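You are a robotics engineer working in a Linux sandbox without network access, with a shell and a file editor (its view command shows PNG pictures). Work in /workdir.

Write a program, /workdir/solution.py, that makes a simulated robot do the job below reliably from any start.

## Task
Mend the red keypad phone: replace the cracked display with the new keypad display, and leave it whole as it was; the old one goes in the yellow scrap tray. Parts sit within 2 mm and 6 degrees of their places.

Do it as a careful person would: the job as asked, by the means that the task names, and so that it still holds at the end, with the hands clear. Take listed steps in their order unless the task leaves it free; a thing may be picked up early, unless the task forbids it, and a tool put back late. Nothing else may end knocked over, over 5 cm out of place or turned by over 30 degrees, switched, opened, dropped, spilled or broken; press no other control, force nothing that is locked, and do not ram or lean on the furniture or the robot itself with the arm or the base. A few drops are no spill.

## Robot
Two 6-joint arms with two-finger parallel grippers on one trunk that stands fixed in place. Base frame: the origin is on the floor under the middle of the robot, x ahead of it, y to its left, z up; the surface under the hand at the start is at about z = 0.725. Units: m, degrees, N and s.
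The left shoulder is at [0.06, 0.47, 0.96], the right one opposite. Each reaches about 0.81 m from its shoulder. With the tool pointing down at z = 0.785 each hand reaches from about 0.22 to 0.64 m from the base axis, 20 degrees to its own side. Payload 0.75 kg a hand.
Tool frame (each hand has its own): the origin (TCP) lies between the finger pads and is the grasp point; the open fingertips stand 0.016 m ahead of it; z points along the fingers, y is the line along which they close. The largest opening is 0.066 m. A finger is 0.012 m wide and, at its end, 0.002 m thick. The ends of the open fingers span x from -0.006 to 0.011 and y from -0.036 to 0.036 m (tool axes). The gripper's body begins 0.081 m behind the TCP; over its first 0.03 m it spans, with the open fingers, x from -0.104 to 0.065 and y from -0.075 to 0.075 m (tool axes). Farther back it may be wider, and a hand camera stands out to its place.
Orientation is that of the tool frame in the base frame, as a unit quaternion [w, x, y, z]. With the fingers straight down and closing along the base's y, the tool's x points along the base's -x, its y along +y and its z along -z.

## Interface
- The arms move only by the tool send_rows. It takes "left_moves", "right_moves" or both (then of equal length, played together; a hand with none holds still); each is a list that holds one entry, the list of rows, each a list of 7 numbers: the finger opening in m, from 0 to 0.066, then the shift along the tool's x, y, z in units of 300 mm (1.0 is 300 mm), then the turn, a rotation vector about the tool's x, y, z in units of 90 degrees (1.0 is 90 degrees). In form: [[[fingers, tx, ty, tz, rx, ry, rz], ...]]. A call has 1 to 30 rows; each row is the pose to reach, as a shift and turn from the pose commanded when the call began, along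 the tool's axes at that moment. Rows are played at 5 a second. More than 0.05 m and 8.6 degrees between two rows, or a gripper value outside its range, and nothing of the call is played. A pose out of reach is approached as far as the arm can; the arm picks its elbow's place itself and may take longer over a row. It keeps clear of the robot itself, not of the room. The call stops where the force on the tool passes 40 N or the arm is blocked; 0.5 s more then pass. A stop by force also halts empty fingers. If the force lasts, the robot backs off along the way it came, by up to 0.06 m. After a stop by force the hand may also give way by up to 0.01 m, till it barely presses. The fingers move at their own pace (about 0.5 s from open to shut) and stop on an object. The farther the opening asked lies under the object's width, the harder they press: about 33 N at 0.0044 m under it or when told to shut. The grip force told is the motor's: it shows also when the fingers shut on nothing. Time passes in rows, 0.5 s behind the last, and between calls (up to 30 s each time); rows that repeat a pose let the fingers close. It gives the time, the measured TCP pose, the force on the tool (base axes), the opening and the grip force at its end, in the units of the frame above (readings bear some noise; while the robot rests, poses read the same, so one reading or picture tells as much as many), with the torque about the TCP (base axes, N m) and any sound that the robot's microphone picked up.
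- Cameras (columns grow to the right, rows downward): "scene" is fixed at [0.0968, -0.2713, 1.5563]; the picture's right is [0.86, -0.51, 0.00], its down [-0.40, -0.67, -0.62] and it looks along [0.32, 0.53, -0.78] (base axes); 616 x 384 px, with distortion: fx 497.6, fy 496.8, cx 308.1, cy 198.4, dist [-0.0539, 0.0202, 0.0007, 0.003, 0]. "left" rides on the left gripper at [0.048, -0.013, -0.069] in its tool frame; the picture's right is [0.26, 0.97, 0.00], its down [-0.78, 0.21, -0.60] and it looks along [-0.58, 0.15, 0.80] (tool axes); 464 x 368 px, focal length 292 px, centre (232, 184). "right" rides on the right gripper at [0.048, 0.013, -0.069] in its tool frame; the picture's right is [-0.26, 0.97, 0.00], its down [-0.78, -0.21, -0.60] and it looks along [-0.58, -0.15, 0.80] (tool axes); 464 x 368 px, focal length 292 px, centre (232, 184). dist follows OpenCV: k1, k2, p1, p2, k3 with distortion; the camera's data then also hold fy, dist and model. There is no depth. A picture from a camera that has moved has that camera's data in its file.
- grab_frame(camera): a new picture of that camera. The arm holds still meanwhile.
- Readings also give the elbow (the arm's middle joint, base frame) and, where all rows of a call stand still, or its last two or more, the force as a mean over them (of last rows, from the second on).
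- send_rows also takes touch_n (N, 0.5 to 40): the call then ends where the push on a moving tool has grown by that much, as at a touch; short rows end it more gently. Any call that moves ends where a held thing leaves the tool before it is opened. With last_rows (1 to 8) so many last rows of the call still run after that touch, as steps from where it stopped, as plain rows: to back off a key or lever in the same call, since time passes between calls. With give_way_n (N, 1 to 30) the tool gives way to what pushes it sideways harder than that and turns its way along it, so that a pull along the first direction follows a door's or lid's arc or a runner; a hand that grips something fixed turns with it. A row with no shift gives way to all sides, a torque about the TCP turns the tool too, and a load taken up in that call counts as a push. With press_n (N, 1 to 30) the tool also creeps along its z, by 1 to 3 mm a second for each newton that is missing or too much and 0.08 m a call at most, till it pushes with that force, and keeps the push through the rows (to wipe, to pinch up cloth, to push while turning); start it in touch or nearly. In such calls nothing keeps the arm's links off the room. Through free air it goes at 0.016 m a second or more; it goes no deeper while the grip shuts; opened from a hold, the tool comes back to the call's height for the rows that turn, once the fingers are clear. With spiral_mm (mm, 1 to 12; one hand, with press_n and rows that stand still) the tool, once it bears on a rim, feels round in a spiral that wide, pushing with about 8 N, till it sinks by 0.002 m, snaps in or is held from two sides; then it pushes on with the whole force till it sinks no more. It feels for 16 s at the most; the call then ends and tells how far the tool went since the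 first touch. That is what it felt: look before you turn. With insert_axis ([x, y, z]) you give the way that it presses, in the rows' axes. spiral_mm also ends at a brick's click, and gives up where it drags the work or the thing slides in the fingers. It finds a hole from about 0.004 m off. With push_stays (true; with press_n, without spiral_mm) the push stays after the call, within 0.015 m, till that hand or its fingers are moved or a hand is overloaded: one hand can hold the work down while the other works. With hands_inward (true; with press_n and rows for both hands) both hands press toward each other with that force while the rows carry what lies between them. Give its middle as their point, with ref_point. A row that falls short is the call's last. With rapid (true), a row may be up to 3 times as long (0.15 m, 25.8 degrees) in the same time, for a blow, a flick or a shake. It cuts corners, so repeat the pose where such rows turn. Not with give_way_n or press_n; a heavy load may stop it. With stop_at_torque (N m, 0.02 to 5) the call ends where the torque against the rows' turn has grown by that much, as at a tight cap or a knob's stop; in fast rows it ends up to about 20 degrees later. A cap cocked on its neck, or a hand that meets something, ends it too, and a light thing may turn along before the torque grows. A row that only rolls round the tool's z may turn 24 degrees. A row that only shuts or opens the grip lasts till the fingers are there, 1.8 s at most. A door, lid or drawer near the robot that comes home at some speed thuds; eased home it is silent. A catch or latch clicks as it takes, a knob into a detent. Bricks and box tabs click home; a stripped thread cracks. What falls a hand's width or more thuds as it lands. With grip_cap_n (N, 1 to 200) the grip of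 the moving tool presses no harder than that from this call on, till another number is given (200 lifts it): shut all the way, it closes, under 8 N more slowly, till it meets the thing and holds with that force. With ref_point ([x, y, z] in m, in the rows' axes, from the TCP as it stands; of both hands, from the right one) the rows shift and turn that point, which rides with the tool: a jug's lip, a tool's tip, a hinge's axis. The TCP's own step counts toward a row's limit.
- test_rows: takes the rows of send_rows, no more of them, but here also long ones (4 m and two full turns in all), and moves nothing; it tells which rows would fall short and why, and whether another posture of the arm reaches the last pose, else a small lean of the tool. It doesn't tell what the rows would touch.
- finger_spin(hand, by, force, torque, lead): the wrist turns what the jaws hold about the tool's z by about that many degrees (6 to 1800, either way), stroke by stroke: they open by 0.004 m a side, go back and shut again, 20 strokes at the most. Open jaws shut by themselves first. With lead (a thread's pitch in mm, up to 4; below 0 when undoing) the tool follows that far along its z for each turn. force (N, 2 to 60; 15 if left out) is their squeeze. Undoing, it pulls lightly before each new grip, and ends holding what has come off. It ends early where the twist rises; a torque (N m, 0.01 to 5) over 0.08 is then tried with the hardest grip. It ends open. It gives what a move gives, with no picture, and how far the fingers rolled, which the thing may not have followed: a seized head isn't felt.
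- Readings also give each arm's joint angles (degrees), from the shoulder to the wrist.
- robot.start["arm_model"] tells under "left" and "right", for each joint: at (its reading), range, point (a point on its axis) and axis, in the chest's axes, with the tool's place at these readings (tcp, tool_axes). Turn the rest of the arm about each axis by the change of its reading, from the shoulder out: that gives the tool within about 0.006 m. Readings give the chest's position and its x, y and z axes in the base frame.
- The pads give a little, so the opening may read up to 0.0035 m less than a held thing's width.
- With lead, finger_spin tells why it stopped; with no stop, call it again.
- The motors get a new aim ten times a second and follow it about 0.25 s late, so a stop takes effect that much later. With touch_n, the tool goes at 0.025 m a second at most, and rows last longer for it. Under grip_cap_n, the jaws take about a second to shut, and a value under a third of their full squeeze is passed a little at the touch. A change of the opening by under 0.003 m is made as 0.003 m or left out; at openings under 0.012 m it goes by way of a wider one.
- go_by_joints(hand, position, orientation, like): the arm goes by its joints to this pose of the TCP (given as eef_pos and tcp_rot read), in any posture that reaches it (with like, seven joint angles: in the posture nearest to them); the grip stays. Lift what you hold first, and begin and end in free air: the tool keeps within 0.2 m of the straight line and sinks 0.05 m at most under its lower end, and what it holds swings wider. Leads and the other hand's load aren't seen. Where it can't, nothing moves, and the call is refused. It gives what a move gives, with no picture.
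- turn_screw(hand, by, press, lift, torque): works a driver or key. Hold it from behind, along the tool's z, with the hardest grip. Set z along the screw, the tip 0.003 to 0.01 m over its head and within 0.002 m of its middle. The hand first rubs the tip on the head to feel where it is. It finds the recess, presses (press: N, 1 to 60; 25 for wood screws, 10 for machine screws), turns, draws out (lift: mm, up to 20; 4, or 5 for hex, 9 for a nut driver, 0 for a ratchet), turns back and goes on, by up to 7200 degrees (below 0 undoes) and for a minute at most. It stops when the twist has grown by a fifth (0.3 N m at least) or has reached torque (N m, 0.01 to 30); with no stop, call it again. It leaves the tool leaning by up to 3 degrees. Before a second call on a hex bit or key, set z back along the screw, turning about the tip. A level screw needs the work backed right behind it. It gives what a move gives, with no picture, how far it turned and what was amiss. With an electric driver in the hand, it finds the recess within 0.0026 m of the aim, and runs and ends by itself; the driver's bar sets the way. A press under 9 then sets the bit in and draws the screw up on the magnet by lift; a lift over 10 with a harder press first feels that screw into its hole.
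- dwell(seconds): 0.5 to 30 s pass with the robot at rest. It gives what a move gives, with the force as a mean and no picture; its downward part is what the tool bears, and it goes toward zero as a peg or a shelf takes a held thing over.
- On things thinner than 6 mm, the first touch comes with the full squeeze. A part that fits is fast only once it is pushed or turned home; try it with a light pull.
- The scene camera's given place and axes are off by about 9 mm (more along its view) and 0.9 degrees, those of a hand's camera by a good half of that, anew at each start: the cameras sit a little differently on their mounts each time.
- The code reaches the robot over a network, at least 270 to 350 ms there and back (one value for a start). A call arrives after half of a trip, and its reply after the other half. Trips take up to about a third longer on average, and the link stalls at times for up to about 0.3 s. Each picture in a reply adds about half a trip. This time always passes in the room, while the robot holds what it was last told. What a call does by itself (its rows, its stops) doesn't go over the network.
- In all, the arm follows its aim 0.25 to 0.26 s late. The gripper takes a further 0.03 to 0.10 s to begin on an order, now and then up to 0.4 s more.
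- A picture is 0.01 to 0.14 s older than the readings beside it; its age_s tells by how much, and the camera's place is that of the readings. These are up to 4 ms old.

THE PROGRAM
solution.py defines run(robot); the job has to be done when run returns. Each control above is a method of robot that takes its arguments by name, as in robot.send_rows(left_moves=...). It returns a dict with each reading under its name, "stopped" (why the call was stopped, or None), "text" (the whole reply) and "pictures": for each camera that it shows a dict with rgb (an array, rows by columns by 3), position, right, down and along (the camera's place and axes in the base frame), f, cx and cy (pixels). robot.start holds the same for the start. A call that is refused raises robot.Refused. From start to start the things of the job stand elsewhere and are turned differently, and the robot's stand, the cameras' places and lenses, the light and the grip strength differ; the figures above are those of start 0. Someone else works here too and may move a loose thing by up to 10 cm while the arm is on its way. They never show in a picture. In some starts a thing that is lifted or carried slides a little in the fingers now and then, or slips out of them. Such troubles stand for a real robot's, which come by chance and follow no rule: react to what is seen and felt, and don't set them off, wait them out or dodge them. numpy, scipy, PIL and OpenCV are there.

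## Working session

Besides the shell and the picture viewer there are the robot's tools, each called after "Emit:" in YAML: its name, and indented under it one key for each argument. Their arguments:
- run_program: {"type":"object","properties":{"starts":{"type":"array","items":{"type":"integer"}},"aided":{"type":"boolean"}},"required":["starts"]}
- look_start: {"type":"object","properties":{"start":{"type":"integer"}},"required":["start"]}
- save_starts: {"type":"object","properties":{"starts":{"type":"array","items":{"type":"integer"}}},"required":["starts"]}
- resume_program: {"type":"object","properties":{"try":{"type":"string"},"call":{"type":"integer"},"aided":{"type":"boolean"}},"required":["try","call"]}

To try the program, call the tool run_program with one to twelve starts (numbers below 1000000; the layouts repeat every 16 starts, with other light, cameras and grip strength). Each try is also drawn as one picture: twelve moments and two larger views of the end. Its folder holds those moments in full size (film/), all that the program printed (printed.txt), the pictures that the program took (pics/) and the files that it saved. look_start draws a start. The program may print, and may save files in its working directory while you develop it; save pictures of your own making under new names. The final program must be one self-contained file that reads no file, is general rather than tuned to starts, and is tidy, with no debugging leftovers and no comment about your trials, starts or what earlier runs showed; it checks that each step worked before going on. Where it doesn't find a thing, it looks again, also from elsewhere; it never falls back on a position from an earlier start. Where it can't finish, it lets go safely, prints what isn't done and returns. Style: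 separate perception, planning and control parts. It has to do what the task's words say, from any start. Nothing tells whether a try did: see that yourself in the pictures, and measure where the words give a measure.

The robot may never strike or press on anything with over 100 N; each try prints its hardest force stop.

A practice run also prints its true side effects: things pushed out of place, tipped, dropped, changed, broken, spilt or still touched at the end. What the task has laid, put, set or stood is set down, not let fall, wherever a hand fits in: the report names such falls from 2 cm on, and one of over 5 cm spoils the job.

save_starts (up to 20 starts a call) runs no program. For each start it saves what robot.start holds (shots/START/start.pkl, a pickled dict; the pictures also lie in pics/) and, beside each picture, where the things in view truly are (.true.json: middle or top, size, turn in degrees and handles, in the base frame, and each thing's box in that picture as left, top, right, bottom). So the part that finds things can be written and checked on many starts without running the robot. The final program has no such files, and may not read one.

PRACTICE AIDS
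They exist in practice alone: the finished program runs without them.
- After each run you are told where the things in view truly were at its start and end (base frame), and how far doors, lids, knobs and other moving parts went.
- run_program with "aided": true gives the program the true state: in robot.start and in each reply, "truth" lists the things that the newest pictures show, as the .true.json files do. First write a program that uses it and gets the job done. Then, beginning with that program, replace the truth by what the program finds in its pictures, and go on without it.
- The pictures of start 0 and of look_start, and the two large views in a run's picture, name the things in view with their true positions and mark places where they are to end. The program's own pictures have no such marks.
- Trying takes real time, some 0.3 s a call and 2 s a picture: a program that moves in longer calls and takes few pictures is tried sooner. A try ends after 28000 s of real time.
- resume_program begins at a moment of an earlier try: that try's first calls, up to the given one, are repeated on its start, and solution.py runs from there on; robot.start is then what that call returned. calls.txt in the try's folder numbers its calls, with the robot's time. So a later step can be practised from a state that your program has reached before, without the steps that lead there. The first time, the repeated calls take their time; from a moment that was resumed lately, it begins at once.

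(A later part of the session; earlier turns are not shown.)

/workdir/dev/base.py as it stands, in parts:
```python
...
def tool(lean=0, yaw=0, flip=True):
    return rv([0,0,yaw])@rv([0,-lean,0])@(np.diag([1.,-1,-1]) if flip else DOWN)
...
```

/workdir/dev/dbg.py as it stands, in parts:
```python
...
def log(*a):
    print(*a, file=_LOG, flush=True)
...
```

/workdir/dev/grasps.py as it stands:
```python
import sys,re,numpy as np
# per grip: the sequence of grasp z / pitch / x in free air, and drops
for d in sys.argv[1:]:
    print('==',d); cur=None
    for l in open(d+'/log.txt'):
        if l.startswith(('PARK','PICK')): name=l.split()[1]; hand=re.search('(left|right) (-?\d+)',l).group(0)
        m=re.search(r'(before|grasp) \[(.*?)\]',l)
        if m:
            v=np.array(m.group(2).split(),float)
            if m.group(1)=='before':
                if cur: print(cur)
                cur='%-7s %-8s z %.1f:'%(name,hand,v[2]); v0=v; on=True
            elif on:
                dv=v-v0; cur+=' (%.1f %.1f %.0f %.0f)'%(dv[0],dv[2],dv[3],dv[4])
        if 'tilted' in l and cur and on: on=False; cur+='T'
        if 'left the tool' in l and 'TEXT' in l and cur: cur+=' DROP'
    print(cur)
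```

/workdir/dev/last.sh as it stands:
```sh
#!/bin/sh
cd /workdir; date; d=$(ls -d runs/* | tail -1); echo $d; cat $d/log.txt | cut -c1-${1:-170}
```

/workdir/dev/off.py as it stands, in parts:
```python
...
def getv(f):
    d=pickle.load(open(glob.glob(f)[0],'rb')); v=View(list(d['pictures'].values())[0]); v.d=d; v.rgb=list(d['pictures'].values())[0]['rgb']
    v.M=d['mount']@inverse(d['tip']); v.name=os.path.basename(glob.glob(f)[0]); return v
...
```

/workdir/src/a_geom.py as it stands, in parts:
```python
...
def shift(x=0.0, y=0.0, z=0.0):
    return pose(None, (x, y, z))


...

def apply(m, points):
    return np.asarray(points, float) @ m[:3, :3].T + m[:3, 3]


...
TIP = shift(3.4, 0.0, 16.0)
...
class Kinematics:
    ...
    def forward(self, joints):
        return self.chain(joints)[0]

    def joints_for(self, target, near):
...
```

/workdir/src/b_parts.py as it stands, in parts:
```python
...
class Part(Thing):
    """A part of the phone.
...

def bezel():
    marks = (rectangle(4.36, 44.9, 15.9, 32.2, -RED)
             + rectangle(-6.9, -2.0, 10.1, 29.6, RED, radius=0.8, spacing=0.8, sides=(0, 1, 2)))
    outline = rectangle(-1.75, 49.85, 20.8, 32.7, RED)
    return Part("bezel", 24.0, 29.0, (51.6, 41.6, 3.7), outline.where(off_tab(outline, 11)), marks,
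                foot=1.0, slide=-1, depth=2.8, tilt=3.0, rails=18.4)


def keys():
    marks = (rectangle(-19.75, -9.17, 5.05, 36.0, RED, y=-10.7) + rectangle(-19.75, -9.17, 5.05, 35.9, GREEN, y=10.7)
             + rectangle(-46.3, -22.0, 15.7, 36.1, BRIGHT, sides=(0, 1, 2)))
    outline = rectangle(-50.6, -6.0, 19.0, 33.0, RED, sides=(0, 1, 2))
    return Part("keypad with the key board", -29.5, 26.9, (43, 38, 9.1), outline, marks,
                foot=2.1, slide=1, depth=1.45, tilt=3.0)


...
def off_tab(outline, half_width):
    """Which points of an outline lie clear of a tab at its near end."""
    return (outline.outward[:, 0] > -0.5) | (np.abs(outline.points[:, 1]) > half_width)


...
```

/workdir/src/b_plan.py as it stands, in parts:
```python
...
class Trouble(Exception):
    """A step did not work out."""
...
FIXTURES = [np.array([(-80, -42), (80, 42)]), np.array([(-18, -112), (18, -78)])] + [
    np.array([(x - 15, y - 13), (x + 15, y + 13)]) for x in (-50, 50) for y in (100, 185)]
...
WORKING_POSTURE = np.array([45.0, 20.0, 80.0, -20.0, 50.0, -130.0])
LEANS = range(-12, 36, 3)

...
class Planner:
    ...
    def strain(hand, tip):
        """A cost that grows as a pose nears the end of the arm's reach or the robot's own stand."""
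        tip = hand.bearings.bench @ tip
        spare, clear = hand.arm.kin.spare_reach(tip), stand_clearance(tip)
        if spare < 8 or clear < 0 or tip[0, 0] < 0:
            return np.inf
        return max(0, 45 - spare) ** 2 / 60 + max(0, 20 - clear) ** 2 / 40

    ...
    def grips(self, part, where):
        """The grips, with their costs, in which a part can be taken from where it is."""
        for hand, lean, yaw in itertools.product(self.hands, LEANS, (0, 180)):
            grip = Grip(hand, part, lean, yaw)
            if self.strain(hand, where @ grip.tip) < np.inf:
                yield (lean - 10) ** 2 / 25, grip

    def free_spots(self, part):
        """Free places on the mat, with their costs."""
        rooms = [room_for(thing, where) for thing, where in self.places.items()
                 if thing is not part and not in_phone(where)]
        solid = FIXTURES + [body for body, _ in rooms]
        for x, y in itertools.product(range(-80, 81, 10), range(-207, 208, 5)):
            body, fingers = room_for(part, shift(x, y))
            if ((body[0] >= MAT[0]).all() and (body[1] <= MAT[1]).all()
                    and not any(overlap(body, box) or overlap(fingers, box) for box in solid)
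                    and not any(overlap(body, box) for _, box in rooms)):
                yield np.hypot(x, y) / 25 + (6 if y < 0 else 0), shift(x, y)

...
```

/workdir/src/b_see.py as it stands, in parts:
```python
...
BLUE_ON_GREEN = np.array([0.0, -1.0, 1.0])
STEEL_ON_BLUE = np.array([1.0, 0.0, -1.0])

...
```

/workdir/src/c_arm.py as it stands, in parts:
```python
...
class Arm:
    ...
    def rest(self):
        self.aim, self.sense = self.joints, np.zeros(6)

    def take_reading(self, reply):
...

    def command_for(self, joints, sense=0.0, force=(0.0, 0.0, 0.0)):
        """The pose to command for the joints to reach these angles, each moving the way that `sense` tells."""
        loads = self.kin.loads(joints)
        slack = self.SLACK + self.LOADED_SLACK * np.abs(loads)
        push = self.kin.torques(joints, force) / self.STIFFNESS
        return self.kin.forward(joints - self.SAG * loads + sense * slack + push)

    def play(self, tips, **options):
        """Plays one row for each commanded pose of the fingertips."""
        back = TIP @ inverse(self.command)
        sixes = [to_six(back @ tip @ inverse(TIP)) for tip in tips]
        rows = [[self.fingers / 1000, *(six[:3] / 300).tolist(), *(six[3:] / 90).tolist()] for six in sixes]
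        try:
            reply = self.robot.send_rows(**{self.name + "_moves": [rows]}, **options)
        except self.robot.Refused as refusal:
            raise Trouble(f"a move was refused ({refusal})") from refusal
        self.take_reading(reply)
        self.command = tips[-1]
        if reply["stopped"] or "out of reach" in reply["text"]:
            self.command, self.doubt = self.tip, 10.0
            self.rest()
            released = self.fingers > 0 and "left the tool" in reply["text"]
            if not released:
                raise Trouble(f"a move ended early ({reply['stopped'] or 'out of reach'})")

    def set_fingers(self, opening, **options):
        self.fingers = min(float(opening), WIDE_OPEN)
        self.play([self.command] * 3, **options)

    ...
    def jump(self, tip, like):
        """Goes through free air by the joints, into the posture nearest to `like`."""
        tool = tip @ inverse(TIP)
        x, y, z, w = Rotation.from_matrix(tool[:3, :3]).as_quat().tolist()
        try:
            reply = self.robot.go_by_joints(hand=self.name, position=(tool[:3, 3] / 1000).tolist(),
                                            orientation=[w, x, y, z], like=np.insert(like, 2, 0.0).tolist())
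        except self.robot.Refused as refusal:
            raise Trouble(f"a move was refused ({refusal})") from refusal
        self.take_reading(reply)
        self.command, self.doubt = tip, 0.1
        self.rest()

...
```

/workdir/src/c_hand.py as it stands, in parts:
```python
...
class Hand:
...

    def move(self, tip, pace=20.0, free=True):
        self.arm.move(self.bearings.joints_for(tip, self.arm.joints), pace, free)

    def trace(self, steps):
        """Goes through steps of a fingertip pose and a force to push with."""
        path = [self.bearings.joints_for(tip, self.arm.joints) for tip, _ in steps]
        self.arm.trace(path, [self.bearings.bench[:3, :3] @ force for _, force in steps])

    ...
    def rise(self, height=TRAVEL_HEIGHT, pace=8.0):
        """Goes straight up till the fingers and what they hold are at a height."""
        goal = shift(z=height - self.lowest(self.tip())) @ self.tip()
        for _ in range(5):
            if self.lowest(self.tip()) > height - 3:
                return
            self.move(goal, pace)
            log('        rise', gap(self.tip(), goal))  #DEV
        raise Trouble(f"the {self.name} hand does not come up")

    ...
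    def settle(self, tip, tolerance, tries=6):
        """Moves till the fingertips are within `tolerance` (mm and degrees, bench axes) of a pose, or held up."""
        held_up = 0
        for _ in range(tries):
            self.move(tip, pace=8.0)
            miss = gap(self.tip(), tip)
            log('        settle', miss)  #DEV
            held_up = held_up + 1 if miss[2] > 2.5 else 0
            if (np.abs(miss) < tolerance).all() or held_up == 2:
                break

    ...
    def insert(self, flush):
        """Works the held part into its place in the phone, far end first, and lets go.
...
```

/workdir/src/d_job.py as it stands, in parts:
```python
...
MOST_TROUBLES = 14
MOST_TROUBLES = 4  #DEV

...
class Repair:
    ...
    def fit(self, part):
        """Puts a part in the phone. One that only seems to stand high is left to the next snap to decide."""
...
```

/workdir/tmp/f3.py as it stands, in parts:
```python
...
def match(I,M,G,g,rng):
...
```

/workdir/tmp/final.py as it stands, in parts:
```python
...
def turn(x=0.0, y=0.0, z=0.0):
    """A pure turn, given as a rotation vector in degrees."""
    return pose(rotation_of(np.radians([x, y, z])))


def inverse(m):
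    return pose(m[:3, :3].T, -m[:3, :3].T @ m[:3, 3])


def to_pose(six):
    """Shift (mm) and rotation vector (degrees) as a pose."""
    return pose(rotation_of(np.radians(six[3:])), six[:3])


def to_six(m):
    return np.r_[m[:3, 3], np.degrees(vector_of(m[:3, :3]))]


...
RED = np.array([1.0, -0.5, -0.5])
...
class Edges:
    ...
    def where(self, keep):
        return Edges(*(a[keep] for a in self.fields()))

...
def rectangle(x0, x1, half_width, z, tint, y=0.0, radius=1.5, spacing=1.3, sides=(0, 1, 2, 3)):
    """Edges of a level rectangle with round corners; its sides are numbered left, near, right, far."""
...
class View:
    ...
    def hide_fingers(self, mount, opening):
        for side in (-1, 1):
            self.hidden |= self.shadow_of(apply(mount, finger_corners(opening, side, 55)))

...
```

```bash
cd /workdir; dev/last.sh
```

```text
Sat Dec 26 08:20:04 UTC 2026
runs/035_start9
POSE (480, -30, 800) spare 22.538767738414776
rows [-0.4  1.3  0.2] [-0.6  0.8 -0.2] [ 0.2 -0.2 -0.2] [-0.1 -0.1 -0. ]
rows [-0.4  1.2 -1.3] [ 0.4 -2.  -0.6] [-0.2  1.1 -0.9] [0.2 0.  0.3]
rows [0.8 0.7 2. ] [-0.   0.1  0.9] [-0.7  1.5 -1.3] [0.2 0.1 0.1]
rows [ 0.4 -0.3  0. ] [-0.1 -0.4 -0.1] [-1.5  1.2 -3.7] [0.2 0.4 0.1]
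rows [ 0.1 -0.4  0.5] [0.8 0.5 0.4] [ 0.3 -0.2  0.8] [-0.1  0.1  0.3]
joints [-0.5 -1.   0.6] [-1.6  1.7 -4.1] [-0.7 -0.  -1.3] [-1.   0.  -2.6] [ 0.2  0.2 -0.3]
joints [-0.1  0.8 -1.4] [ 0.2  0.2 -0.7] [ 0.6 -0.8  2.6] [ 0.6 -2.1  4. ] [-0.6 -0.2  0.1]
joints [0.8 0.  0.8] [-0.4  0.8 -0.8] [ 0.2 -0.4  1.7] [ 0.  -0.2  1.9] [-0.2  0.1  0.3]
joints [-0.3 -0.7 -0.5] [-0.4  0.7 -1.1] [-0.2 -0.   0.7] [-0.3  0.   1.8] [-0.1  0.   0.2]
joints [ 0.4 -0.  -0.4] [-0.   0.5 -1.8] [-0.8  0.9 -1.8] [-1.1  1.1 -1.7] [ 0.4  0.4 -0. ]
POSE (430, -30, 800) spare 42.013244221053924
rows [-0.  -0.8  3. ] [-0.4 -0.5  1. ] [ 0.7 -0.2  0.5] [ 0.  -0.1 -0.1]
rows [ 1.1 -1.6  4.1] [-0.1  0.2 -3.4] [-0.2  0.5 -1.1] [ 0.1  0.1 -0.2]
rows [ 2.3 -2.1  5. ] [ 0.1  1.2 -2.5] [ 1.3 -0.1  1.8] [-0.3 -0.1  0.3]
rows [ 0.8 -1.8  1.5] [ 1.   2.5 -1. ] [ 0.3 -0.6  0.5] [-0.1  0.2  0.1]
rows [0.8 0.4 1.6] [-1.1 -0.1 -1.9] [-1.8 -0.3 -5.1] [ 0.1 -0.  -0.3]
joints [-0.6 -0.7 -0.2] [0.4 1.  0.1] [ 0.2  0.1 -0.2] [ 0.2  0.1 -0.2] [-0.1  0.1  0.2]
joints [ 0.2  1.1 -1.2] [-0.4 -1.1 -0.5] [-0.5  0.3  2.7] [-0.  -0.5  3. ] [-0.3 -0.1  0.1]
joints [0.9 0.4 0.2] [-0.9 -0.  -1.7] [-1.1 -0.8 -0.6] [-1.1 -0.4 -0.5] [-0.1  0.1  0.1]
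joints [ 0.1  1.  -1. ] [-0.2  0.6 -1.6] [-0.6 -0.9 -0.1] [-0.7 -1.4  0.5] [-0.3  0.2 -0.2]
joints [-0.6 -0.3 -0.3] [ 0.4  0.7 -0.3] [-1.1 -0.6 -1.3] [-1.4 -0.4 -1.5] [-0.1  0.3 -0.3]
POSE (380, 170, 800) spare 190.11794959663627
rows [-0.9 -0.3 -0.5] [ 0.2 -1.2  0.8] [-2.2  0.2 -0.5] [0.1 0.3 0.1]
rows [ 0.5  0.7 -1. ] [ 0.3 -0.4 -0.5] [0.6 0.7 0.6] [ 0.  -0.2  0. ]
rows [-0.8  1.5  0.3] [-1.2  0.1 -0.6] [ 0.8 -0.4  0. ] [ 0.  -0.2 -0.3]
rows [ 0.5 -0.1  0.7] [-0.1  0.5  0.1] [ 0.6  0.4 -0.2] [ 0.  -0.3 -0.1]
rows [-1.3  0.5  0.3] [-1.   0.  -0.3] [ 0.6 -0.9  1. ] [-0.1 -0.2 -0.1]
joints [ 0.3  0.  -0. ] [-0.4 -0.4 -0.6] [-0.5  0.3 -0.6] [-0.   0.3 -0.4] [ 0.1 -0.1 -0.1]
joints [ 0.4 -0.2 -0.1] [-0.1 -0.4 -0.3] [ 0.  -0.4 -0. ] [ 0.5 -0.3  0.1] [-0.1 -0.1 -0.1]
joints [-0.5 -0.5 -0. ] [-0.   0.4 -0.4] [-0.5 -0.3 -0.2] [ 0.3 -0.4 -0.2] [ 0.  -0.1  0. ]
joints [ 0.3  0.4 -0.2] [-0.7  0.2 -0.4] [ 0.6 -0.7  0.4] [ 1.2 -0.5  0.6] [ 0.  -0.1 -0.3]
joints [ 0.3  0.9 -0.5] [-0.1 -0.9  0.4] [ 1.6 -0.4  0.7] [1.3 0.5 0.4] [ 0.3 -0.2 -0.3]
```

```bash
cd /workdir
cat >> dev/off.py <<'EOF'
import re
KEY={'cover':'COVER','keypad':'KEYS','bezel':'BEZEL','cracked':'OLD_DISPLAY','new':'NEW_DISPLAY','scrap':'TRAY'}
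def logged(run,which):
    """(view, kind, pose in W) for the logged fits of a thing"""
    for l in open(run+'/log.txt'):
        m=re.match(r'\s+(v\d+) (\w+).*? (off|at) \[(.*?)\] ([\d.]+)',l)
        if not m or m.group(2)!=which: continue
        th=globals()[KEY[which]]; W=to_pose(np.array(m.group(4).split(),float))
        if m.group(3)=='off': W=th.seat@W
        v=getv(run+'/'+m.group(1)+'.pkl'); v.hide_fingers(v.d['mount'],v.d['opening'])
        yield v,('held' if v.d['held'] else 'rest')+'-'+m.group(3),W
EOF
cat > tmp/bz1.py <<'EOF'
exec(open('/workdir/dev/off.py').read())
def mk(t_out,t_win):
    marks = (rectangle(4.36, 44.9, 15.9, 32.2, -t_win)
             + rectangle(-6.9, -2.0, 10.1, 29.6, t_out, radius=0.8, spacing=0.8, sides=(0, 1, 2)))
    outline = rectangle(-1.75, 49.85, 20.8, 32.7, t_out)
    return Part("bezel", 24.0, 29.0, (51.6, 41.6, 3.7), outline.where(off_tab(outline, 11)), marks,foot=1.0, slide=-1, depth=2.8, tilt=3.0, rails=18.4)
A=np.array
V={'red':mk(RED,RED),'mix.25':mk(A([1.1,-.425,-.425]),A([1.1,-.425,-.425])),'mix.5':mk(A([1.2,-.35,-.35]),A([1.2,-.35,-.35])),'R':mk(A([1.,0,0]),A([1.,0,0])),'rg':mk(A([1.,-.7,0]),A([1.,-.7,0]))}
for run in ['runs/034_start%d'%s for s in (0,2,9,13)]+['runs/030_start3']:
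    items=list(logged(run,'bezel')); print(run,len(items))
    for name,P in V.items():
        res={}
        for v,kind,W in items:
            m=v.fit(P.edges,v.M@W,(3,1.5,3,3,6,1.5),(6,4,3,3)); F=inverse(v.M)@m.pose
            if kind=='rest-off':
                six=to_six(inverse(P.seat)@F)
                if six[2]>1: continue
            elif kind=='rest-at': six=to_six(F)*[0,0,1,1,1,0]
            else: six=to_six(inverse(m.pose)@v.d['mount']@turn(x=180))*[0,1,1,1,0,1]
            res.setdefault(kind,[]).append(np.r_[m.share,six])
        print('  %-7s'%name,' | '.join('%s sh %.2f/%.2f z %.2f~%.2f r %.1f~%.1f p %.1f~%.1f'%(k[:6],np.min(x,0)[0],np.mean(x,0)[0],np.mean(x,0)[3],np.std(x,0)[3],np.mean(x,0)[4],np.std(x,0)[4],np.mean(x,0)[5],np.std(x,0)[5]) for k,x in sorted(res.items()) if k!='held-at'))
EOF
python3 tmp/bz1.py
```

```text
runs/034_start0 13
  red     held-o sh 0.89/0.89 z 1.94~0.00 r -0.1~0.0 p 0.0~0.0 | rest-a sh 0.89/0.95 z -0.14~0.48 r -0.5~0.3 p -0.9~0.2 | rest-o sh 0.84/0.93 z 0.50~0.15 r -0.3~0.1 p -0.6~0.2
  mix.25  held-o sh 0.91/0.91 z 2.02~0.00 r -0.1~0.0 p 0.0~0.0 | rest-a sh 1.00/1.00 z -0.44~0.28 r -0.3~0.1 p -0.5~0.1 | rest-o sh 0.95/0.96 z 0.45~0.13 r -0.3~0.1 p -0.5~0.1
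  mix.5   held-o sh 0.90/0.90 z 2.06~0.00 r -0.0~0.0 p 0.0~0.0 | rest-a sh 1.00/1.00 z -0.51~0.26 r -0.2~0.1 p -0.5~0.1 | rest-o sh 0.94/0.96 z 0.40~0.11 r -0.3~0.0 p -0.5~0.1
  R       held-o sh 0.90/0.90 z 2.06~0.00 r -0.1~0.0 p 0.0~0.0 | rest-a sh 1.00/1.00 z -0.60~0.26 r -0.2~0.1 p -0.4~0.1 | rest-o sh 0.89/0.93 z 0.29~0.10 r -0.4~0.1 p -0.6~0.1
  rg      held-o sh 0.91/0.91 z 2.06~0.00 r -0.1~0.0 p 0.0~0.0 | rest-a sh 1.00/1.00 z -0.48~0.28 r -0.3~0.1 p -0.5~0.1 | rest-o sh 0.94/0.96 z 0.32~0.13 r -0.2~0.1 p -0.4~0.1
runs/034_start2 24
  red     held-o sh 0.81/0.89 z 1.28~0.28 r -0.5~0.6 p 0.0~0.0 | rest-a sh 0.91/0.97 z 0.11~0.54 r 0.5~0.3 p -0.9~0.2 | rest-o sh 0.97/0.97 z 0.59~0.10 r 0.2~0.1 p -0.1~0.1
  mix.25  held-o sh 0.92/0.93 z 1.44~0.19 r 0.1~0.1 p 0.0~0.0 | rest-a sh 0.91/0.96 z 0.17~0.53 r 0.6~0.2 p -0.8~0.2 | rest-o sh 0.89/0.89 z 0.69~0.02 r 0.1~0.0 p -0.0~0.1
  mix.5   held-o sh 0.88/0.91 z 1.49~0.19 r 0.3~0.1 p 0.0~0.0 | rest-a sh 0.89/0.96 z 0.24~0.53 r 0.7~0.2 p -0.9~0.2 | rest-o sh 0.78/0.80 z 0.69~0.10 r -0.0~0.1 p 0.1~0.1
  R       held-o sh 0.80/0.85 z 1.54~0.20 r 0.5~0.2 p 0.0~0.0 | rest-a sh 0.65/0.79 z 0.53~0.57 r 0.5~0.2 p -0.7~0.3 | rest-o sh 0.70/0.71 z 0.63~0.02 r -0.1~0.1 p 0.3~0.1
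  rg      held-o sh 0.86/0.89 z 1.53~0.19 r 0.2~0.1 p 0.0~0.0 | rest-a sh 0.91/0.96 z 0.15~0.53 r 0.7~0.3 p -0.8~0.2 | rest-o sh 0.78/0.81 z 0.57~0.14 r 0.3~0.2 p 0.2~0.2
runs/034_start9 26
  red     held-o sh 0.70/0.77 z 2.01~0.53 r 1.4~0.3 p 0.0~0.0 | rest-a sh 0.88/0.96 z 1.51~0.21 r -0.0~0.6 p -0.6~0.2 | rest-o sh 0.87/0.89 z 0.48~0.12 r -0.0~0.3 p -0.3~0.2
  mix.25  held-o sh 0.74/0.84 z 2.29~0.54 r 0.9~0.5 p 0.0~0.0 | rest-a sh 1.00/1.00 z 1.21~0.16 r -0.3~0.2 p -0.3~0.0 | rest-o sh 0.96/0.97 z 0.35~0.07 r -0.3~0.2 p -0.4~0.1
  mix.5   held-o sh 0.69/0.82 z 2.32~0.55 r 1.0~0.5 p 0.0~0.0 | rest-a sh 0.98/0.99 z 1.13~0.15 r -0.2~0.1 p -0.3~0.0 | rest-o sh 0.92/0.95 z 0.28~0.07 r -0.1~0.2 p -0.3~0.1
  R       held-o sh 0.67/0.81 z 2.25~0.62 r 0.9~0.6 p 0.0~0.0 | rest-a sh 0.93/0.97 z 1.05~0.15 r -0.2~0.1 p -0.3~0.0 | rest-o sh 0.87/0.90 z 0.22~0.07 r 0.0~0.2 p -0.3~0.1
  rg      held-o sh 0.76/0.84 z 2.31~0.54 r 0.9~0.5 p 0.0~0.0 | rest-a sh 0.99/1.00 z 1.18~0.16 r -0.3~0.2 p -0.3~0.0 | rest-o sh 0.93/0.95 z 0.30~0.07 r -0.3~0.2 p -0.3~0.1
runs/034_start13 43
  red     held-o sh 0.48/0.61 z 3.40~0.24 r -0.1~0.5 p 0.0~0.0 | rest-a sh 0.77/0.88 z 0.82~0.61 r 0.4~0.6 p -1.0~0.5 | rest-o sh 0.86/0.90 z 0.53~0.02 r 0.0~0.1 p -0.1~0.1
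  mix.25  held-o sh 0.88/0.97 z 3.67~0.14 r 0.0~0.4 p 0.0~0.0 | rest-a sh 1.00/1.00 z 0.46~0.57 r 0.1~0.4 p -0.7~0.3 | rest-o sh 0.98/0.98 z 0.43~0.01 r -0.5~0.1 p -0.5~0.1
  mix.5   held-o sh 0.88/0.97 z 3.71~0.14 r 0.1~0.4 p 0.0~0.0 | rest-a sh 1.00/1.00 z 0.40~0.57 r 0.2~0.4 p -0.7~0.3 | rest-o sh 0.96/0.96 z 0.36~0.02 r -0.3~0.1 p -0.4~0.1
  R       held-o sh 0.86/0.97 z 3.74~0.13 r 0.1~0.4 p 0.0~0.0 | rest-a sh 0.93/0.98 z 0.34~0.57 r 0.2~0.4 p -0.6~0.3 | rest-o sh 0.90/0.92 z 0.30~0.03 r -0.1~0.2 p -0.3~0.1
  rg      held-o sh 0.88/0.97 z 3.71~0.15 r -0.0~0.4 p 0.0~0.0 | rest-a sh 1.00/1.00 z 0.44~0.57 r 0.2~0.4 p -0.7~0.3 | rest-o sh 0.96/0.96 z 0.40~0.00 r -0.6~0.1 p -0.5~0.1
runs/030_start3 13
  red     held-o sh 0.82/0.88 z 0.03~0.07 r 0.4~0.2 p 0.0~0.0 | rest-a sh 0.91/0.96 z -1.51~0.04 r 0.4~0.1 p -0.4~0.1 | rest-o sh 0.98/0.98 z -0.17~0.00 r -0.4~0.0 p -0.0~0.0
  mix.25  held-o sh 0.82/0.87 z 0.15~0.04 r 0.4~0.1 p 0.0~0.0 | rest-a sh 0.91/0.94 z -1.57~0.03 r 0.4~0.2 p -0.3~0.2 | rest-o sh 0.99/0.99 z 0.18~0.00 r -0.2~0.0 p -0.3~0.0
  mix.5   held-o sh 0.81/0.87 z 0.17~0.05 r 0.4~0.1 p 0.0~0.0 | rest-a sh 0.91/0.93 z -1.61~0.04 r 0.4~0.2 p -0.3~0.2 | rest-o sh 0.96/0.96 z 0.17~0.00 r -0.3~0.0 p -0.2~0.0
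  R       held-o sh 0.78/0.85 z 0.19~0.06 r 0.4~0.1 p 0.0~0.0 | rest-a sh 0.85/0.90 z -1.68~0.09 r 0.3~0.2 p -0.3~0.1 | rest-o sh 0.86/0.86 z 0.16~0.00 r -0.2~0.0 p -0.3~0.0
  rg      held-o sh 0.83/0.87 z 0.20~0.04 r 0.4~0.1 p 0.0~0.0 | rest-a sh 0.91/0.94 z -1.59~0.02 r 0.4~0.2 p -0.3~0.2 | rest-o sh 0.98/0.98 z 0.16~0.00 r -0.2~0.0 p -0.2~0.0
```

```bash
cd /workdir; python3 - <<'EOF'
p='/workdir/src/b_see.py'; s=open(p).read()
s=s.replace('STEEL_ON_BLUE =','STEEL = np.array([1.1, -0.425, -0.425])\nSTEEL_ON_BLUE =')
open(p,'w').write(s)
p='/workdir/src/b_parts.py'; s=open(p).read()
a=s.index('def bezel'); b=s.index('def keys')
s=s[:a]+s[a:b].replace('RED','STEEL')+s[b:]
open(p,'w').write(s)
p='/workdir/src/b_plan.py'; s=open(p).read()
s=s.replace('max(0, 45 - spare) ** 2 / 60','max(0, 55 - spare) ** 2 / 80').replace('(lean - 10) ** 2 / 25','(lean - 10) ** 2 / 40').replace('range(-12, 36, 3)','range(-12, 37, 3)')
s=s.replace('''        solid = FIXTURES + [body for body, _ in rooms]
''','''        solid = FIXTURES + [body for body, _ in rooms]
        crowding = part.size[0] / 9
''').replace("(6 if y < 0 else 0)","(crowding if y < 0 else 0)")
open(p,'w').write(s)

p='/workdir/src/c_arm.py'; s=open(p).read()
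a=s.index('    def play('); b=s.index('    def set_fingers')
s=s[:a]+'''    def play(self, tips, **options):
        """Commands these poses of the fingertips, one to a row; a step too long for a row is split."""
        steps = []
        for last, tip in zip([self.command] + tips, tips):
            steps += between(last, tip, 40.0, 7.0)
        while steps:
            back = TIP @ inverse(self.command)
            sixes = [to_six(back @ tip @ inverse(TIP)) for tip in steps[:30]]
            rows = [[self.fingers / 1000, *(six[:3] / 300).tolist(), *(six[3:] / 90).tolist()] for six in sixes]
            reply = self.call(self.robot.send_rows, **{self.name + "_moves": [rows]}, **options)
            self.command, steps = steps[len(rows) - 1], steps[len(rows):]
            if reply["stopped"] or "out of reach" in reply["text"]:
                self.command, self.doubt = self.command_for(self.joints), 10.0
                self.rest()
                if self.fingers > 0 and "left the tool" in reply["text"]:
                    return False
                raise Trouble(f"a move ended early ({reply['stopped'] or 'out of reach'})")
        return True

'''+s[b:]
a=s.index('        try:\n            reply = self.robot.go_by_joints'); b=s.index('        self.command, self.doubt = tip, 0.1')
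s=s[:a]+'''        self.call(self.robot.go_by_joints, hand=self.name, position=(tool[:3, 3] / 1000).tolist(),
                  orientation=[w, x, y, z], like=np.insert(like, 2, 0.0).tolist())
'''+s[b:]
s=s.replace('''    def command_for(''','''    def call(self, control, **arguments):
        try:
            reply = control(**arguments)
        except self.robot.Refused as refusal:
            raise Trouble(f"a move was refused ({refusal})") from refusal
        self.take_reading(reply)
        return reply

    def command_for(''')
a=s.index('    def move('); b=s.index('    def trace(')
s=s[:a]+'''    def move(self, goals, pace, free):
        """Goes in straight lines through sets of joint angles and ends with every joint in the middle of its slack.

        What a move that ends in free air misses by tells how far the commanded pose is mistaken.
        """
        last, tips = self.joints, []
        for goal in goals:
            for step in between(self.kin.forward(last), self.kin.forward(goal), pace, 4.5):
                joints = self.kin.joints_for(step, last)
                tips.append(self.command_for(joints, np.clip((joints - last) / 0.04, -1, 1)))
                last = joints
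            tips.append(tips[-1])
        whole = self.play(tips + [self.command_for(last)])
        self.rest()
        if free and whole:
            miss = to_six(inverse(self.kin.forward(last)) @ self.tip)
            gain, most = self.doubt / (1 + self.doubt), 2 * (1 + self.doubt)
            self.command = self.command @ to_pose(gain * np.clip(miss, -most, most))
            self.doubt = gain + 0.02

'''+s[b:]
open(p,'w').write(s)

p='/workdir/src/a_geom.py'; s=open(p).read()
s=s.replace('''def apply(m, points):''','''def between(a, b, most_shift, most_turn):
    """Poses in even steps from after `a` up to `b`."""
    way = to_six(inverse(a) @ b)
    count = int(max(np.linalg.norm(way[:3]) / most_shift, np.linalg.norm(way[3:]) / most_turn)) + 1
    return [a @ to_pose(way * (k + 1) / count) for k in range(count)]


def apply(m, points):''')
open(p,'w').write(s)

p='/workdir/src/c_hand.py'; s=open(p).read()
s=s.replace('''    def move(self, tip, pace=20.0, free=True):
        self.arm.move(self.bearings.joints_for(tip, self.arm.joints), pace, free)
''','''    def move(self, *tips, pace=20.0, free=True):
        self.arm.move([self.bearings.joints_for(tip, self.arm.joints) for tip in tips], pace, free)
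''')
s=s.replace('self.move(goal, pace)','self.move(goal, pace=pace)')
s=s.replace('''or held up."""
''','''or held up.

        Each try comes in anew from behind and above, since a joint that hardly moves ends anywhere in its slack.
        """
''').replace('''            self.move(tip, pace=8.0)
            miss''','''            self.move(shift(-4, 0, 4) @ tip, tip, pace=8.0)
            miss''')
open(p,'w').write(s)
EOF
sed -i 's/^MOST_TROUBLES = 4  #DEV/MOST_TROUBLES = 5  #DEV/' src/d_job.py
dev/build.sh dev/m0.py
```

```text
(no output)
```

Emit:
run_program:
  starts: [9,13,2,10]
  aided: true

```text
start 9: the program ran to its end; ended at 483 s after 302 calls; force stops 0; side effects: none; picture: runs/036_start9/film.png
truly, at the start (base frame, m): new keypad display middle [0.467, -0.125, 0.738], turned -90.0 degrees; grey keypad middle [0.442, -0.03, 0.763], turned -90.0 degrees; keypad phone body middle [0.47, -0.03, 0.753], turned -90.0 degrees; steel display bezel middle [0.491, -0.03, 0.76], turned -90.0 degrees; red front cover middle [0.47, -0.03, 0.76], turned -90.0 degrees; cracked display middle [0.491, -0.03, 0.758], turned -90.0 degrees; scrap top [0.47, -0.21, 0.733], turned -90.0 degrees; yellow scrap tray middle [0.47, -0.21, 0.74], turned -90.0 degrees; phone vice middle [0.47, -0.03, 0.742], turned -90.0 degrees; green repair mat middle [0.47, -0.03, 0.73], turned -90.0 degrees; charger switch middle [0.625, -0.35, 0.747], turned to -12.0 degrees (shut -12.0, open 12.0); red screwdriver middle [0.67, -0.187, 0.732], turned -86.0 degrees; battery charger middle [0.67, -0.32, 0.737], turned -90.0 degrees; spare battery middle [0.674, -0.105, 0.727], turned -88.0 degrees; spare battery middle [0.662, -0.02, 0.727], turned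 -93.0 degrees; spare battery middle [0.65, 0.065, 0.727], turned -84.0 degrees
truly, at the end (base frame, m): new keypad display middle [0.491, -0.029, 0.758], turned -90.0 degrees; grey keypad middle [0.442, -0.029, 0.763], turned -90.0 degrees; keypad phone body middle [0.47, -0.029, 0.753], turned -90.0 degrees; steel display bezel middle [0.491, -0.029, 0.76], turned -90.0 degrees; red front cover middle [0.47, -0.029, 0.76], turned -90.0 degrees; cracked display middle [0.473, -0.206, 0.735], turned -174.0 degrees; scrap top [0.47, -0.21, 0.733], turned -90.0 degrees; yellow scrap tray middle [0.47, -0.21, 0.74], turned -90.0 degrees; charger switch middle [0.625, -0.35, 0.747], turned to -12.0 degrees (shut -12.0, open 12.0); battery charger middle [0.67, -0.32, 0.737], turned -90.0 degrees; phone vice middle [0.47, -0.029, 0.742], turned -90.0 degrees; red screwdriver middle [0.67, -0.187, 0.732], turned -86.0 degrees
truly, parts that move: charger switch turns from -12 (shut) to 12 (open) degrees: -12 at the start, -12 to -12 on the way, -12 at the end

start 13: the program ran to its end; ended at 174 s after 98 calls; force stops 0; side effects: kp front is still touched; picture: runs/036_start13/film.png
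truly, at the start (base frame, m): new keypad display middle [0.417, -0.125, 0.738], turned -90.0 degrees; grey keypad middle [0.392, -0.03, 0.763], turned -90.0 degrees; keypad phone body middle [0.42, -0.03, 0.753], turned -90.0 degrees; red front cover middle [0.42, -0.03, 0.76], turned -90.0 degrees; cracked display middle [0.441, -0.03, 0.758], turned -90.0 degrees; scrap top [0.331, -0.156, 0.733], turned -179.0 degrees; phone vice middle [0.42, -0.03, 0.742], turned -90.0 degrees; green repair mat middle [0.42, -0.03, 0.73], turned -90.0 degrees; charger switch middle [0.575, -0.35, 0.747], turned to -12.0 degrees (shut -12.0, open 12.0); battery charger middle [0.62, -0.32, 0.737], turned -90.0 degrees; yellow scrap tray middle [0.331, -0.156, 0.74], turned -179.0 degrees; red screwdriver middle [0.62, -0.187, 0.732], turned -86.0 degrees; spare battery middle [0.6, 0.065, 0.727], turned -84.0 degrees; spare battery middle [0.612, -0.02, 0.727], turned -93.0 degrees; spare battery middle [0.624, -0.105, 0.727], turned -88.0 degrees; battery charger cord middle [0.779, -0.312, 0.734]
truly, at the end (base frame, m): new keypad display middle [0.417, -0.124, 0.738], turned -90.0 degrees; grey keypad middle [0.372, 0.001, 0.762], turned -89.0 degrees; keypad phone body middle [0.4, 0.002, 0.753], turned -89.0 degrees; steel display bezel middle [0.421, 0.002, 0.759], turned -89.0 degrees; red front cover middle [0.399, 0.002, 0.759], turned -89.0 degrees; cracked display middle [0.421, 0.002, 0.758], turned -89.0 degrees; phone vice middle [0.4, 0.002, 0.742], turned -89.0 degrees; green repair mat middle [0.42, -0.029, 0.73], turned -90.0 degrees; yellow scrap tray middle [0.331, -0.155, 0.74], turned -179.0 degrees; spare battery middle [0.6, 0.065, 0.727], turned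 -84.0 degrees; spare battery middle [0.612, -0.02, 0.727], turned -93.0 degrees; spare battery middle [0.624, -0.105, 0.727], turned -88.0 degrees; yellow cleaning sponge middle [0.715, 0.015, 0.733]; charger switch middle [0.575, -0.35, 0.747], turned to -12.0 degrees (shut -12.0, open 12.0); battery charger middle [0.62, -0.32, 0.737], turned -90.0 degrees
truly, parts that move: charger switch turns from -12 (shut) to 12 (open) degrees: -12 at the start, -12 to -12 on the way, -12 at the end; stand rest turns from -15 (shut) to 30 (open) degrees: 0 at the start, 0 to 0 on the way, 0 at the end
trouble: the fingers do not get round the cover
trouble: the left hand does not come up
trouble: the left hand does not come up
trouble: the left hand does not come up
trouble: the left hand does not come up
trouble: the left hand does not come up
trouble: the left hand does not come up
trouble: the left hand does not come up
trouble: the left hand does not come up
not done: take off the cover
not done: take off the keypad with the key board
not done: take off the bezel
not done: lay the cracked display in the scrap tray
not done: fit the new display
not done: fit the bezel
not done: fit the keypad with the key board
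not done: fit the cover

start 2: the program ran to its end; ended at 399 s after 250 calls; force stops 0; side effects: none; picture: runs/036_start2/film.png
truly, at the start (base frame, m): new keypad display middle [0.367, -0.075, 0.738], turned -90.0 degrees; grey keypad middle [0.343, 0.02, 0.763], turned -90.0 degrees; keypad phone body middle [0.37, 0.02, 0.753], turned -90.0 degrees; steel display bezel middle [0.392, 0.02, 0.76], turned -90.0 degrees; red front cover middle [0.37, 0.02, 0.76], turned -90.0 degrees; cracked display middle [0.392, 0.02, 0.758], turned -90.0 degrees; scrap top [0.37, -0.16, 0.733], turned -90.0 degrees; yellow scrap tray middle [0.37, -0.16, 0.74], turned -90.0 degrees; phone vice middle [0.37, 0.02, 0.742], turned -90.0 degrees; green repair mat middle [0.37, 0.02, 0.73], turned -90.0 degrees; red screwdriver middle [0.57, -0.137, 0.732], turned -86.0 degrees; charger switch middle [0.525, -0.3, 0.747], turned to -12.0 degrees (shut -12.0, open 12.0); spare battery middle [0.574, -0.055, 0.727], turned -88.0 degrees; battery charger middle [0.57, -0.27, 0.737], turned -90.0 degrees; spare battery middle [0.562, 0.03, 0.727], turned -93.0 degrees; spare battery middle [0.55, 0.115, 0.727], turned -84.0 degrees
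truly, at the end (base frame, m): new keypad display middle [0.391, 0.02, 0.758], turned -90.0 degrees; grey keypad middle [0.343, 0.019, 0.763], turned -90.0 degrees; steel display bezel middle [0.392, 0.02, 0.76], turned -90.0 degrees; red front cover middle [0.37, 0.02, 0.76], turned -90.0 degrees; cracked display middle [0.371, -0.156, 0.735], turned -174.0 degrees; scrap top [0.37, -0.16, 0.733], turned -90.0 degrees; charger switch middle [0.525, -0.3, 0.747], turned to -12.0 degrees (shut -12.0, open 12.0); yellow scrap tray middle [0.37, -0.16, 0.74], turned -90.0 degrees; battery charger middle [0.57, -0.27, 0.737], turned -90.0 degrees; heat knob middle [0.563, -0.607, 0.761], turned to 0.0 degrees (shut 0.0, open 120.0); red screwdriver middle [0.57, -0.137, 0.732], turned -86.0 degrees; spare battery middle [0.55, 0.115, 0.727], turned -84.0 degrees; green repair mat middle [0.37, 0.02, 0.73], turned -90.0 degrees; phone vice middle [0.37, 0.02, 0.742], turned -90.0 degrees
truly, parts that move: charger switch turns from -12 (shut) to 12 (open) degrees: -12 at the start, -12 to -12 on the way, -12 at the end; heat knob turns from 0 (shut) to 120 (open) degrees: 0 at the start, 0 to 0 on the way, 0 at the end

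start 10: the program ran to its end; ended at 428 s after 266 calls; force stops 0; side effects: none; picture: runs/036_start10/film.png
truly, at the start (base frame, m): new keypad display middle [0.518, 0.025, 0.738], turned -90.0 degrees; grey keypad middle [0.493, 0.12, 0.763], turned -90.0 degrees; keypad phone body middle [0.52, 0.12, 0.753], turned -90.0 degrees; steel display bezel middle [0.542, 0.12, 0.76], turned -90.0 degrees; red front cover middle [0.52, 0.12, 0.76], turned -90.0 degrees; cracked display middle [0.542, 0.12, 0.758], turned -90.0 degrees; scrap top [0.52, -0.06, 0.733], turned -90.0 degrees; yellow scrap tray middle [0.52, -0.06, 0.74], turned -90.0 degrees; phone vice middle [0.52, 0.12, 0.742], turned -90.0 degrees; green repair mat middle [0.52, 0.12, 0.73], turned -90.0 degrees; spare battery middle [0.7, 0.215, 0.727], turned -84.0 degrees
truly, at the end (base frame, m): new keypad display middle [0.541, 0.12, 0.758], turned -90.0 degrees; grey keypad middle [0.493, 0.12, 0.763], turned -90.0 degrees; keypad phone body middle [0.52, 0.12, 0.753], turned -90.0 degrees; steel display bezel middle [0.542, 0.12, 0.76], turned -90.0 degrees; red front cover middle [0.52, 0.12, 0.76], turned -90.0 degrees; cracked display middle [0.525, -0.066, 0.735], turned -126.0 degrees; scrap top [0.52, -0.06, 0.733], turned -90.0 degrees; phone vice middle [0.52, 0.12, 0.742], turned -90.0 degrees; green repair mat middle [0.52, 0.12, 0.73], turned -90.0 degrees; yellow scrap tray middle [0.52, -0.06, 0.74], turned -90.0 degrees; charger switch middle [0.675, -0.2, 0.747], turned to -12.0 degrees (shut -12.0, open 12.0)
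truly, parts that move: charger switch turns from -12 (shut) to 12 (open) degrees: -12 at the start, -12 to -12 on the way, -12 at the end; stand rest turns from -15 (shut) to 30 (open) degrees: 0 at the start, 0 to 0 on the way, 0 at the end
```

```bash
cd /workdir; head -75 runs/036_start13/log.txt | grep -v "truth" | cut -c1-140; python3 dev/grasps.py runs/036_start{2,9,10} 2>/dev/null | cut -c1-150
```

```text
STEP 0 survey scrap tray call 0 t 0.0
   scene 0.87 [410. -24. 727.   0.   0.   0.]
USE right
        travel [-0.26  0.96  0.51  0.23 -0.15  0.04]
   mount [-3.4  -1.58  1.07  0.13 -0.05 -0.05] 0.96 111 [0.14 0.09 0.26 0.27 0.26 0.21]
   bench [  4.59 -10.44  -0.98   1.11   2.62  -1.74] 1.00 636 [33, 73, 96, 108, 143, 326, 326, 635, 635, 635]
        travel [ 1.99 -1.64 -0.7   0.36  0.   -0.24]
   spot v003 scrap tray [(array([ -94., -126.,   -1.,   -1.,   -2.,   91.]), '1.00 1.00'), (array([ -94., -126.,   -1.,    2.,   -1.,  -89.]
STEP 1 survey new display call 7 t 10.7
        travel [ 1.31 -0.27 -0.41  0.43 -0.    0.  ]
   spot v004 new display [(array([ -3., -95.,   9.,   1.,   0.,  -0.]), '0.72 0.72')]
        travel [ 0.28  0.64 -1.8  -0.38 -0.07  0.1 ]
   spot v005 new display []
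        travel [-0.35 -0.42 -1.81 -0.55  0.19 -0.23]
   spot v006 new display [(array([ -0., -97.,   5.,  -1.,  -0.,   0.]), '0.98 0.64'), (array([   1.,  -97.,    5.,   -0.,   -1., -180.]), '0
STEP 2 take_off cover call 13 t 21.2
USE left
        travel [ 1.31  0.14 -0.25  0.09 -0.11  0.22]
   mount [ 6.9  -2.92 -4.19 -0.27  0.33  0.62] 0.96 105 [0.12 0.07 0.21 0.25 0.28 0.16]
   bench [ 0.03  2.14  4.6   1.81 -3.9  -2.63] 0.99 612 [128, 148, 171, 251, 298, 300, 300, 605, 605, 605]
PARK cover left 27 [  0. 143.] cost 18.7 left spare [36, 161, 36, 33] clear [60, 54, 60, 61]
        travel [-0.12  1.1   1.46  0.36  0.17  0.09]
    v009 cover off [-0.28  0.2   0.2  -0.62 -0.49  0.13] 1.00 250 / 1.00 141 dpred [ 0.47  1.92 -1.3 ]
        settle [-1.75 -1.91  0.47  0.03 -0.14 -0.37]
        settle [-2.5  -2.    0.96 -0.02  0.   -0.15]
        settle [-0.29 -3.35  0.94 -0.26  0.01 -0.21]
        settle [-0.91 -1.69 -1.05 -0.05 -0.   -0.03]
    v010 cover off [-0.18  0.1   0.2  -0.71 -0.37  0.11] 0.99 238 / 1.00 130 dpred [ 0.5  -0.03  0.08]
        settle [ 0.84 -1.18 -1.82  0.07 -0.14  0.08]
        settle [-2.72  1.18  1.12  0.2   0.1   0.13]
        settle [-0.34 -0.64  5.31 -0.16 -0.    0.02]
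        settle [-1.45 -0.11  0.93  0.02 -0.04 -0.15]
        settle [-0.55  0.59  2.42 -0.06 -0.04  0.18]
        settle [ 0.13  0.87 -2.23 -0.22  0.08 -0.16]
        settle [ 1.25  0.79 -0.48 -0.02 -0.05 -0.03]
        settle [-1.7  -2.46  3.3  -0.13  0.11 -0.1 ]
    v011 cover off [-0.34  0.2   0.06 -0.6  -0.24  0.12] 1.00 225 / 1.00 122 dpred [ 0.79 -1.59  0.02]
TROUBLE the fingers do not get round the cover
STEP 3 take_off cover call 34 t 57.2
        rise [-0.81  1.55 -5.54  0.46  0.34 -0.06]
        rise [ 0.84  1.36 -1.37  0.25 -0.09  0.34]
        travel [ 1.84 -1.75 -1.69 -0.44 -0.02  0.07]
   spot v012 cover [(array([ -1.,  -1.,  27.,  -3.,   1., 180.]), '0.60 0.60'), (array([ 1., -1., 27., -1., -0.,  0.]), '0.97 0.97'), (array
PARK cover left 27 [  0. 143.] cost 17.3 left spare [40, 162, 39, 36] clear [62, 61, 61, 62]
        travel [ 2.06  0.21  0.99  0.17  0.08 -0.04]
    v013 cover off [-0.36  0.28  0.01 -0.8  -0.3   0.1 ] 0.99 256 / 1.00 142 dpred [-0.87  1.59 -0.69]
        settle [ 0.46 -0.98  1.1  -0.38  0.05 -0.22]
    v014 cover off [-0.37  0.32  0.13 -0.76 -0.34  0.11] 1.00 245 / 1.00 133 dpred [ 0.38 -0.13  0.61]
        settle [-1.23  1.08 -0.58  0.24  0.05 -0.02]
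        settle [-2.27  0.1  -0.23 -0.2   0.04 -0.1 ]
        settle [ 0.95  0.57  1.12  0.03 -0.09 -0.19]
        settle [ 0.77  1.39 -1.37  0.15 -0.21 -0.14]
        settle [ 0.54 -0.98  4.52 -0.41  0.05  0.16]
        settle [ 2.67 -1.19  1.87 -0.03 -0.19 -0.01]
        settle [-0.83 -1.77  1.37  0.12  0.06 -0.09]
        settle [-0.89 -3.23 -0.98 -0.33  0.05 -0.17]
    v015 cover off [-0.4   0.26  0.02 -0.65 -0.2   0.1 ] 1.00 223 / 1.00 88 dpred [ 0.17 -0.23  0.25]
        settle [-2.    0.56 -2.39  0.22 -0.01 -0.08]
        settle [-1.5   0.58 -2.36  0.02  0.09 -0.23]
        settle [-0.87  0.67  1.1   0.08 -0.03 -0.01]
        settle [-0.9   1.07 -0.28 -0.06  0.1   0.09]
    v016 cover off [-0.26  0.23  0.06 -0.53 -0.14  0.12] 1.00 228 / 1.00 100 dpred [ 0.04  0.17 -0.08]
        before [ -0.99   1.24   4.32   0.57 -26.7   -0.07]
        rise [ -1.38   1.85 -12.92   0.29   0.73   0.17]
        rise [ -1.65   2.21 -12.91   0.27   0.62   0.29]
        rise [ -2.27   3.17 -12.72   0.52   0.62   0.23]
        rise [ -2.38   3.39 -12.72   0.5    0.62   0.35]
== runs/036_start2
cover   left 9   z 3.3: (0.6 0.1 0 -0) (0.6 0.2 0 -0)
keypad  left 9   z 3.1: (-0.4 -0.1 -1 -0) (-0.4 0.2 -0 0)
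bezel   left 9   z 2.0: (1.0 0.6 0 -1) (1.0 0.3 0 0)
cracked right 15 z 3.7: (0.6 0.5 -0 -0) (0.6 0.8 -1 -1)
new     right 18 z 4.3: (0.9 0.4 0 0) (0.9 0.4 -0 0) (0.9 0.4 0 -0) (0.9 0.4 -0 -0) (0.9 0.2 0 1)T
bezel   left 9   z 1.9: (-0.8 -0.6 0 -1) (-0.8 -0.3 -0 -1) (-0.8 -0.4 -0 -1) (-0.8 -0.3 -0 -1) (-0.8 -0.6 -0 -0)T
keypad  left 9   z 2.4: (0.2 1.0 0 0) (0.2 0.9 0 -0) (0.2 0.8 0 -0) (0.2 0.8 0 -0) (0.1 0.6 0 1)T
cover   left 9   z 3.4: (1.5 0.3 -0 -0) (1.4 0.3 -0 0) (1.5 0.3 -0 -0) (1.4 0.4 -0 -0) (1.5 0.3 -0 0)T
== runs/036_start9
cover   left 33  z 4.8: (1.0 -0.2 -0 1) (1.0 0.0 0 0)
keypad  right 15 z 2.9: (0.3 0.2 -0 -0) (0.2 0.1 -0 1)
bezel   right 24 z 2.9: (0.2 0.5 -1 -1) (0.2 0.3 0 0)
cracked right 24 z 4.1: (0.0 0.1 0 -0) (0.1 0.2 0 0)
new     right 24 z 4.2: (1.1 0.7 -0 -0) (1.1 0.6 -0 0) (1.1 0.7 0 -0) (1.1 0.6 0 0) (1.2 0.4 -0 3)T
bezel   right 27 z 3.4: (-0.6 -0.7 -0 0) (-0.6 -0.8 0 -1) (-0.6 -0.8 0 -0) (-0.5 -0.7 0 0) (-0.5 -1.0 0 3)T
keypad  right 15 z 3.5: (-0.1 0.0 0 0) (-0.2 -0.0 1 1) (-0.2 -0.3 1 1) (-0.2 -0.2 1 1) (-0.2 -0.3 1 2)T
cover   left 33  z 5.4: (1.1 0.8 -0 -1) (1.1 0.8 -0 -0) (1.1 0.9 -0 -0) (1.1 0.9 -0 -0) (1.1 0.6 -0 1)T
== runs/036_start10
cover   left 12  z 3.8: (-0.1 0.0 -0 0) (-0.1 0.1 0 0)
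keypad  left 9   z 2.4: (1.3 0.6 0 -1) (1.3 0.6 0 -1)
bezel   left 15  z 2.0: (0.1 0.4 0 0) (0.1 0.0 0 1)
cracked left 30  z 5.1: (-0.1 0.0 -0 -1) (0.0 0.1 -0 0)
new     left 30  z 4.8: (-0.4 -0.3 1 -0) (-0.4 -0.4 1 -1) (-0.4 -0.5 1 -1) (-0.4 -0.5 1 0) (-0.3 -0.5 1 3)T
bezel   left 15  z 2.3: (0.2 0.3 0 0) (0.2 0.4 -0 -0) (0.2 0.4 0 -0) (0.3 0.5 0 -0) (0.9 0.2 0 3)T
keypad  left 9   z 2.8: (0.0 0.1 -0 0) (0.1 1.5 -1 -1) (0.0 1.4 -1 -1) (0.1 1.5 -1 -2) (0.0 1.3 -1 -1)T
cover   left 12  z 3.6: (-1.4 -0.3 0 0) (-1.5 -0.2 0 0) (-1.4 -0.2 0 0) (-1.4 -0.3 -0 0) (-1.5 -0.4 -0 1)T
```

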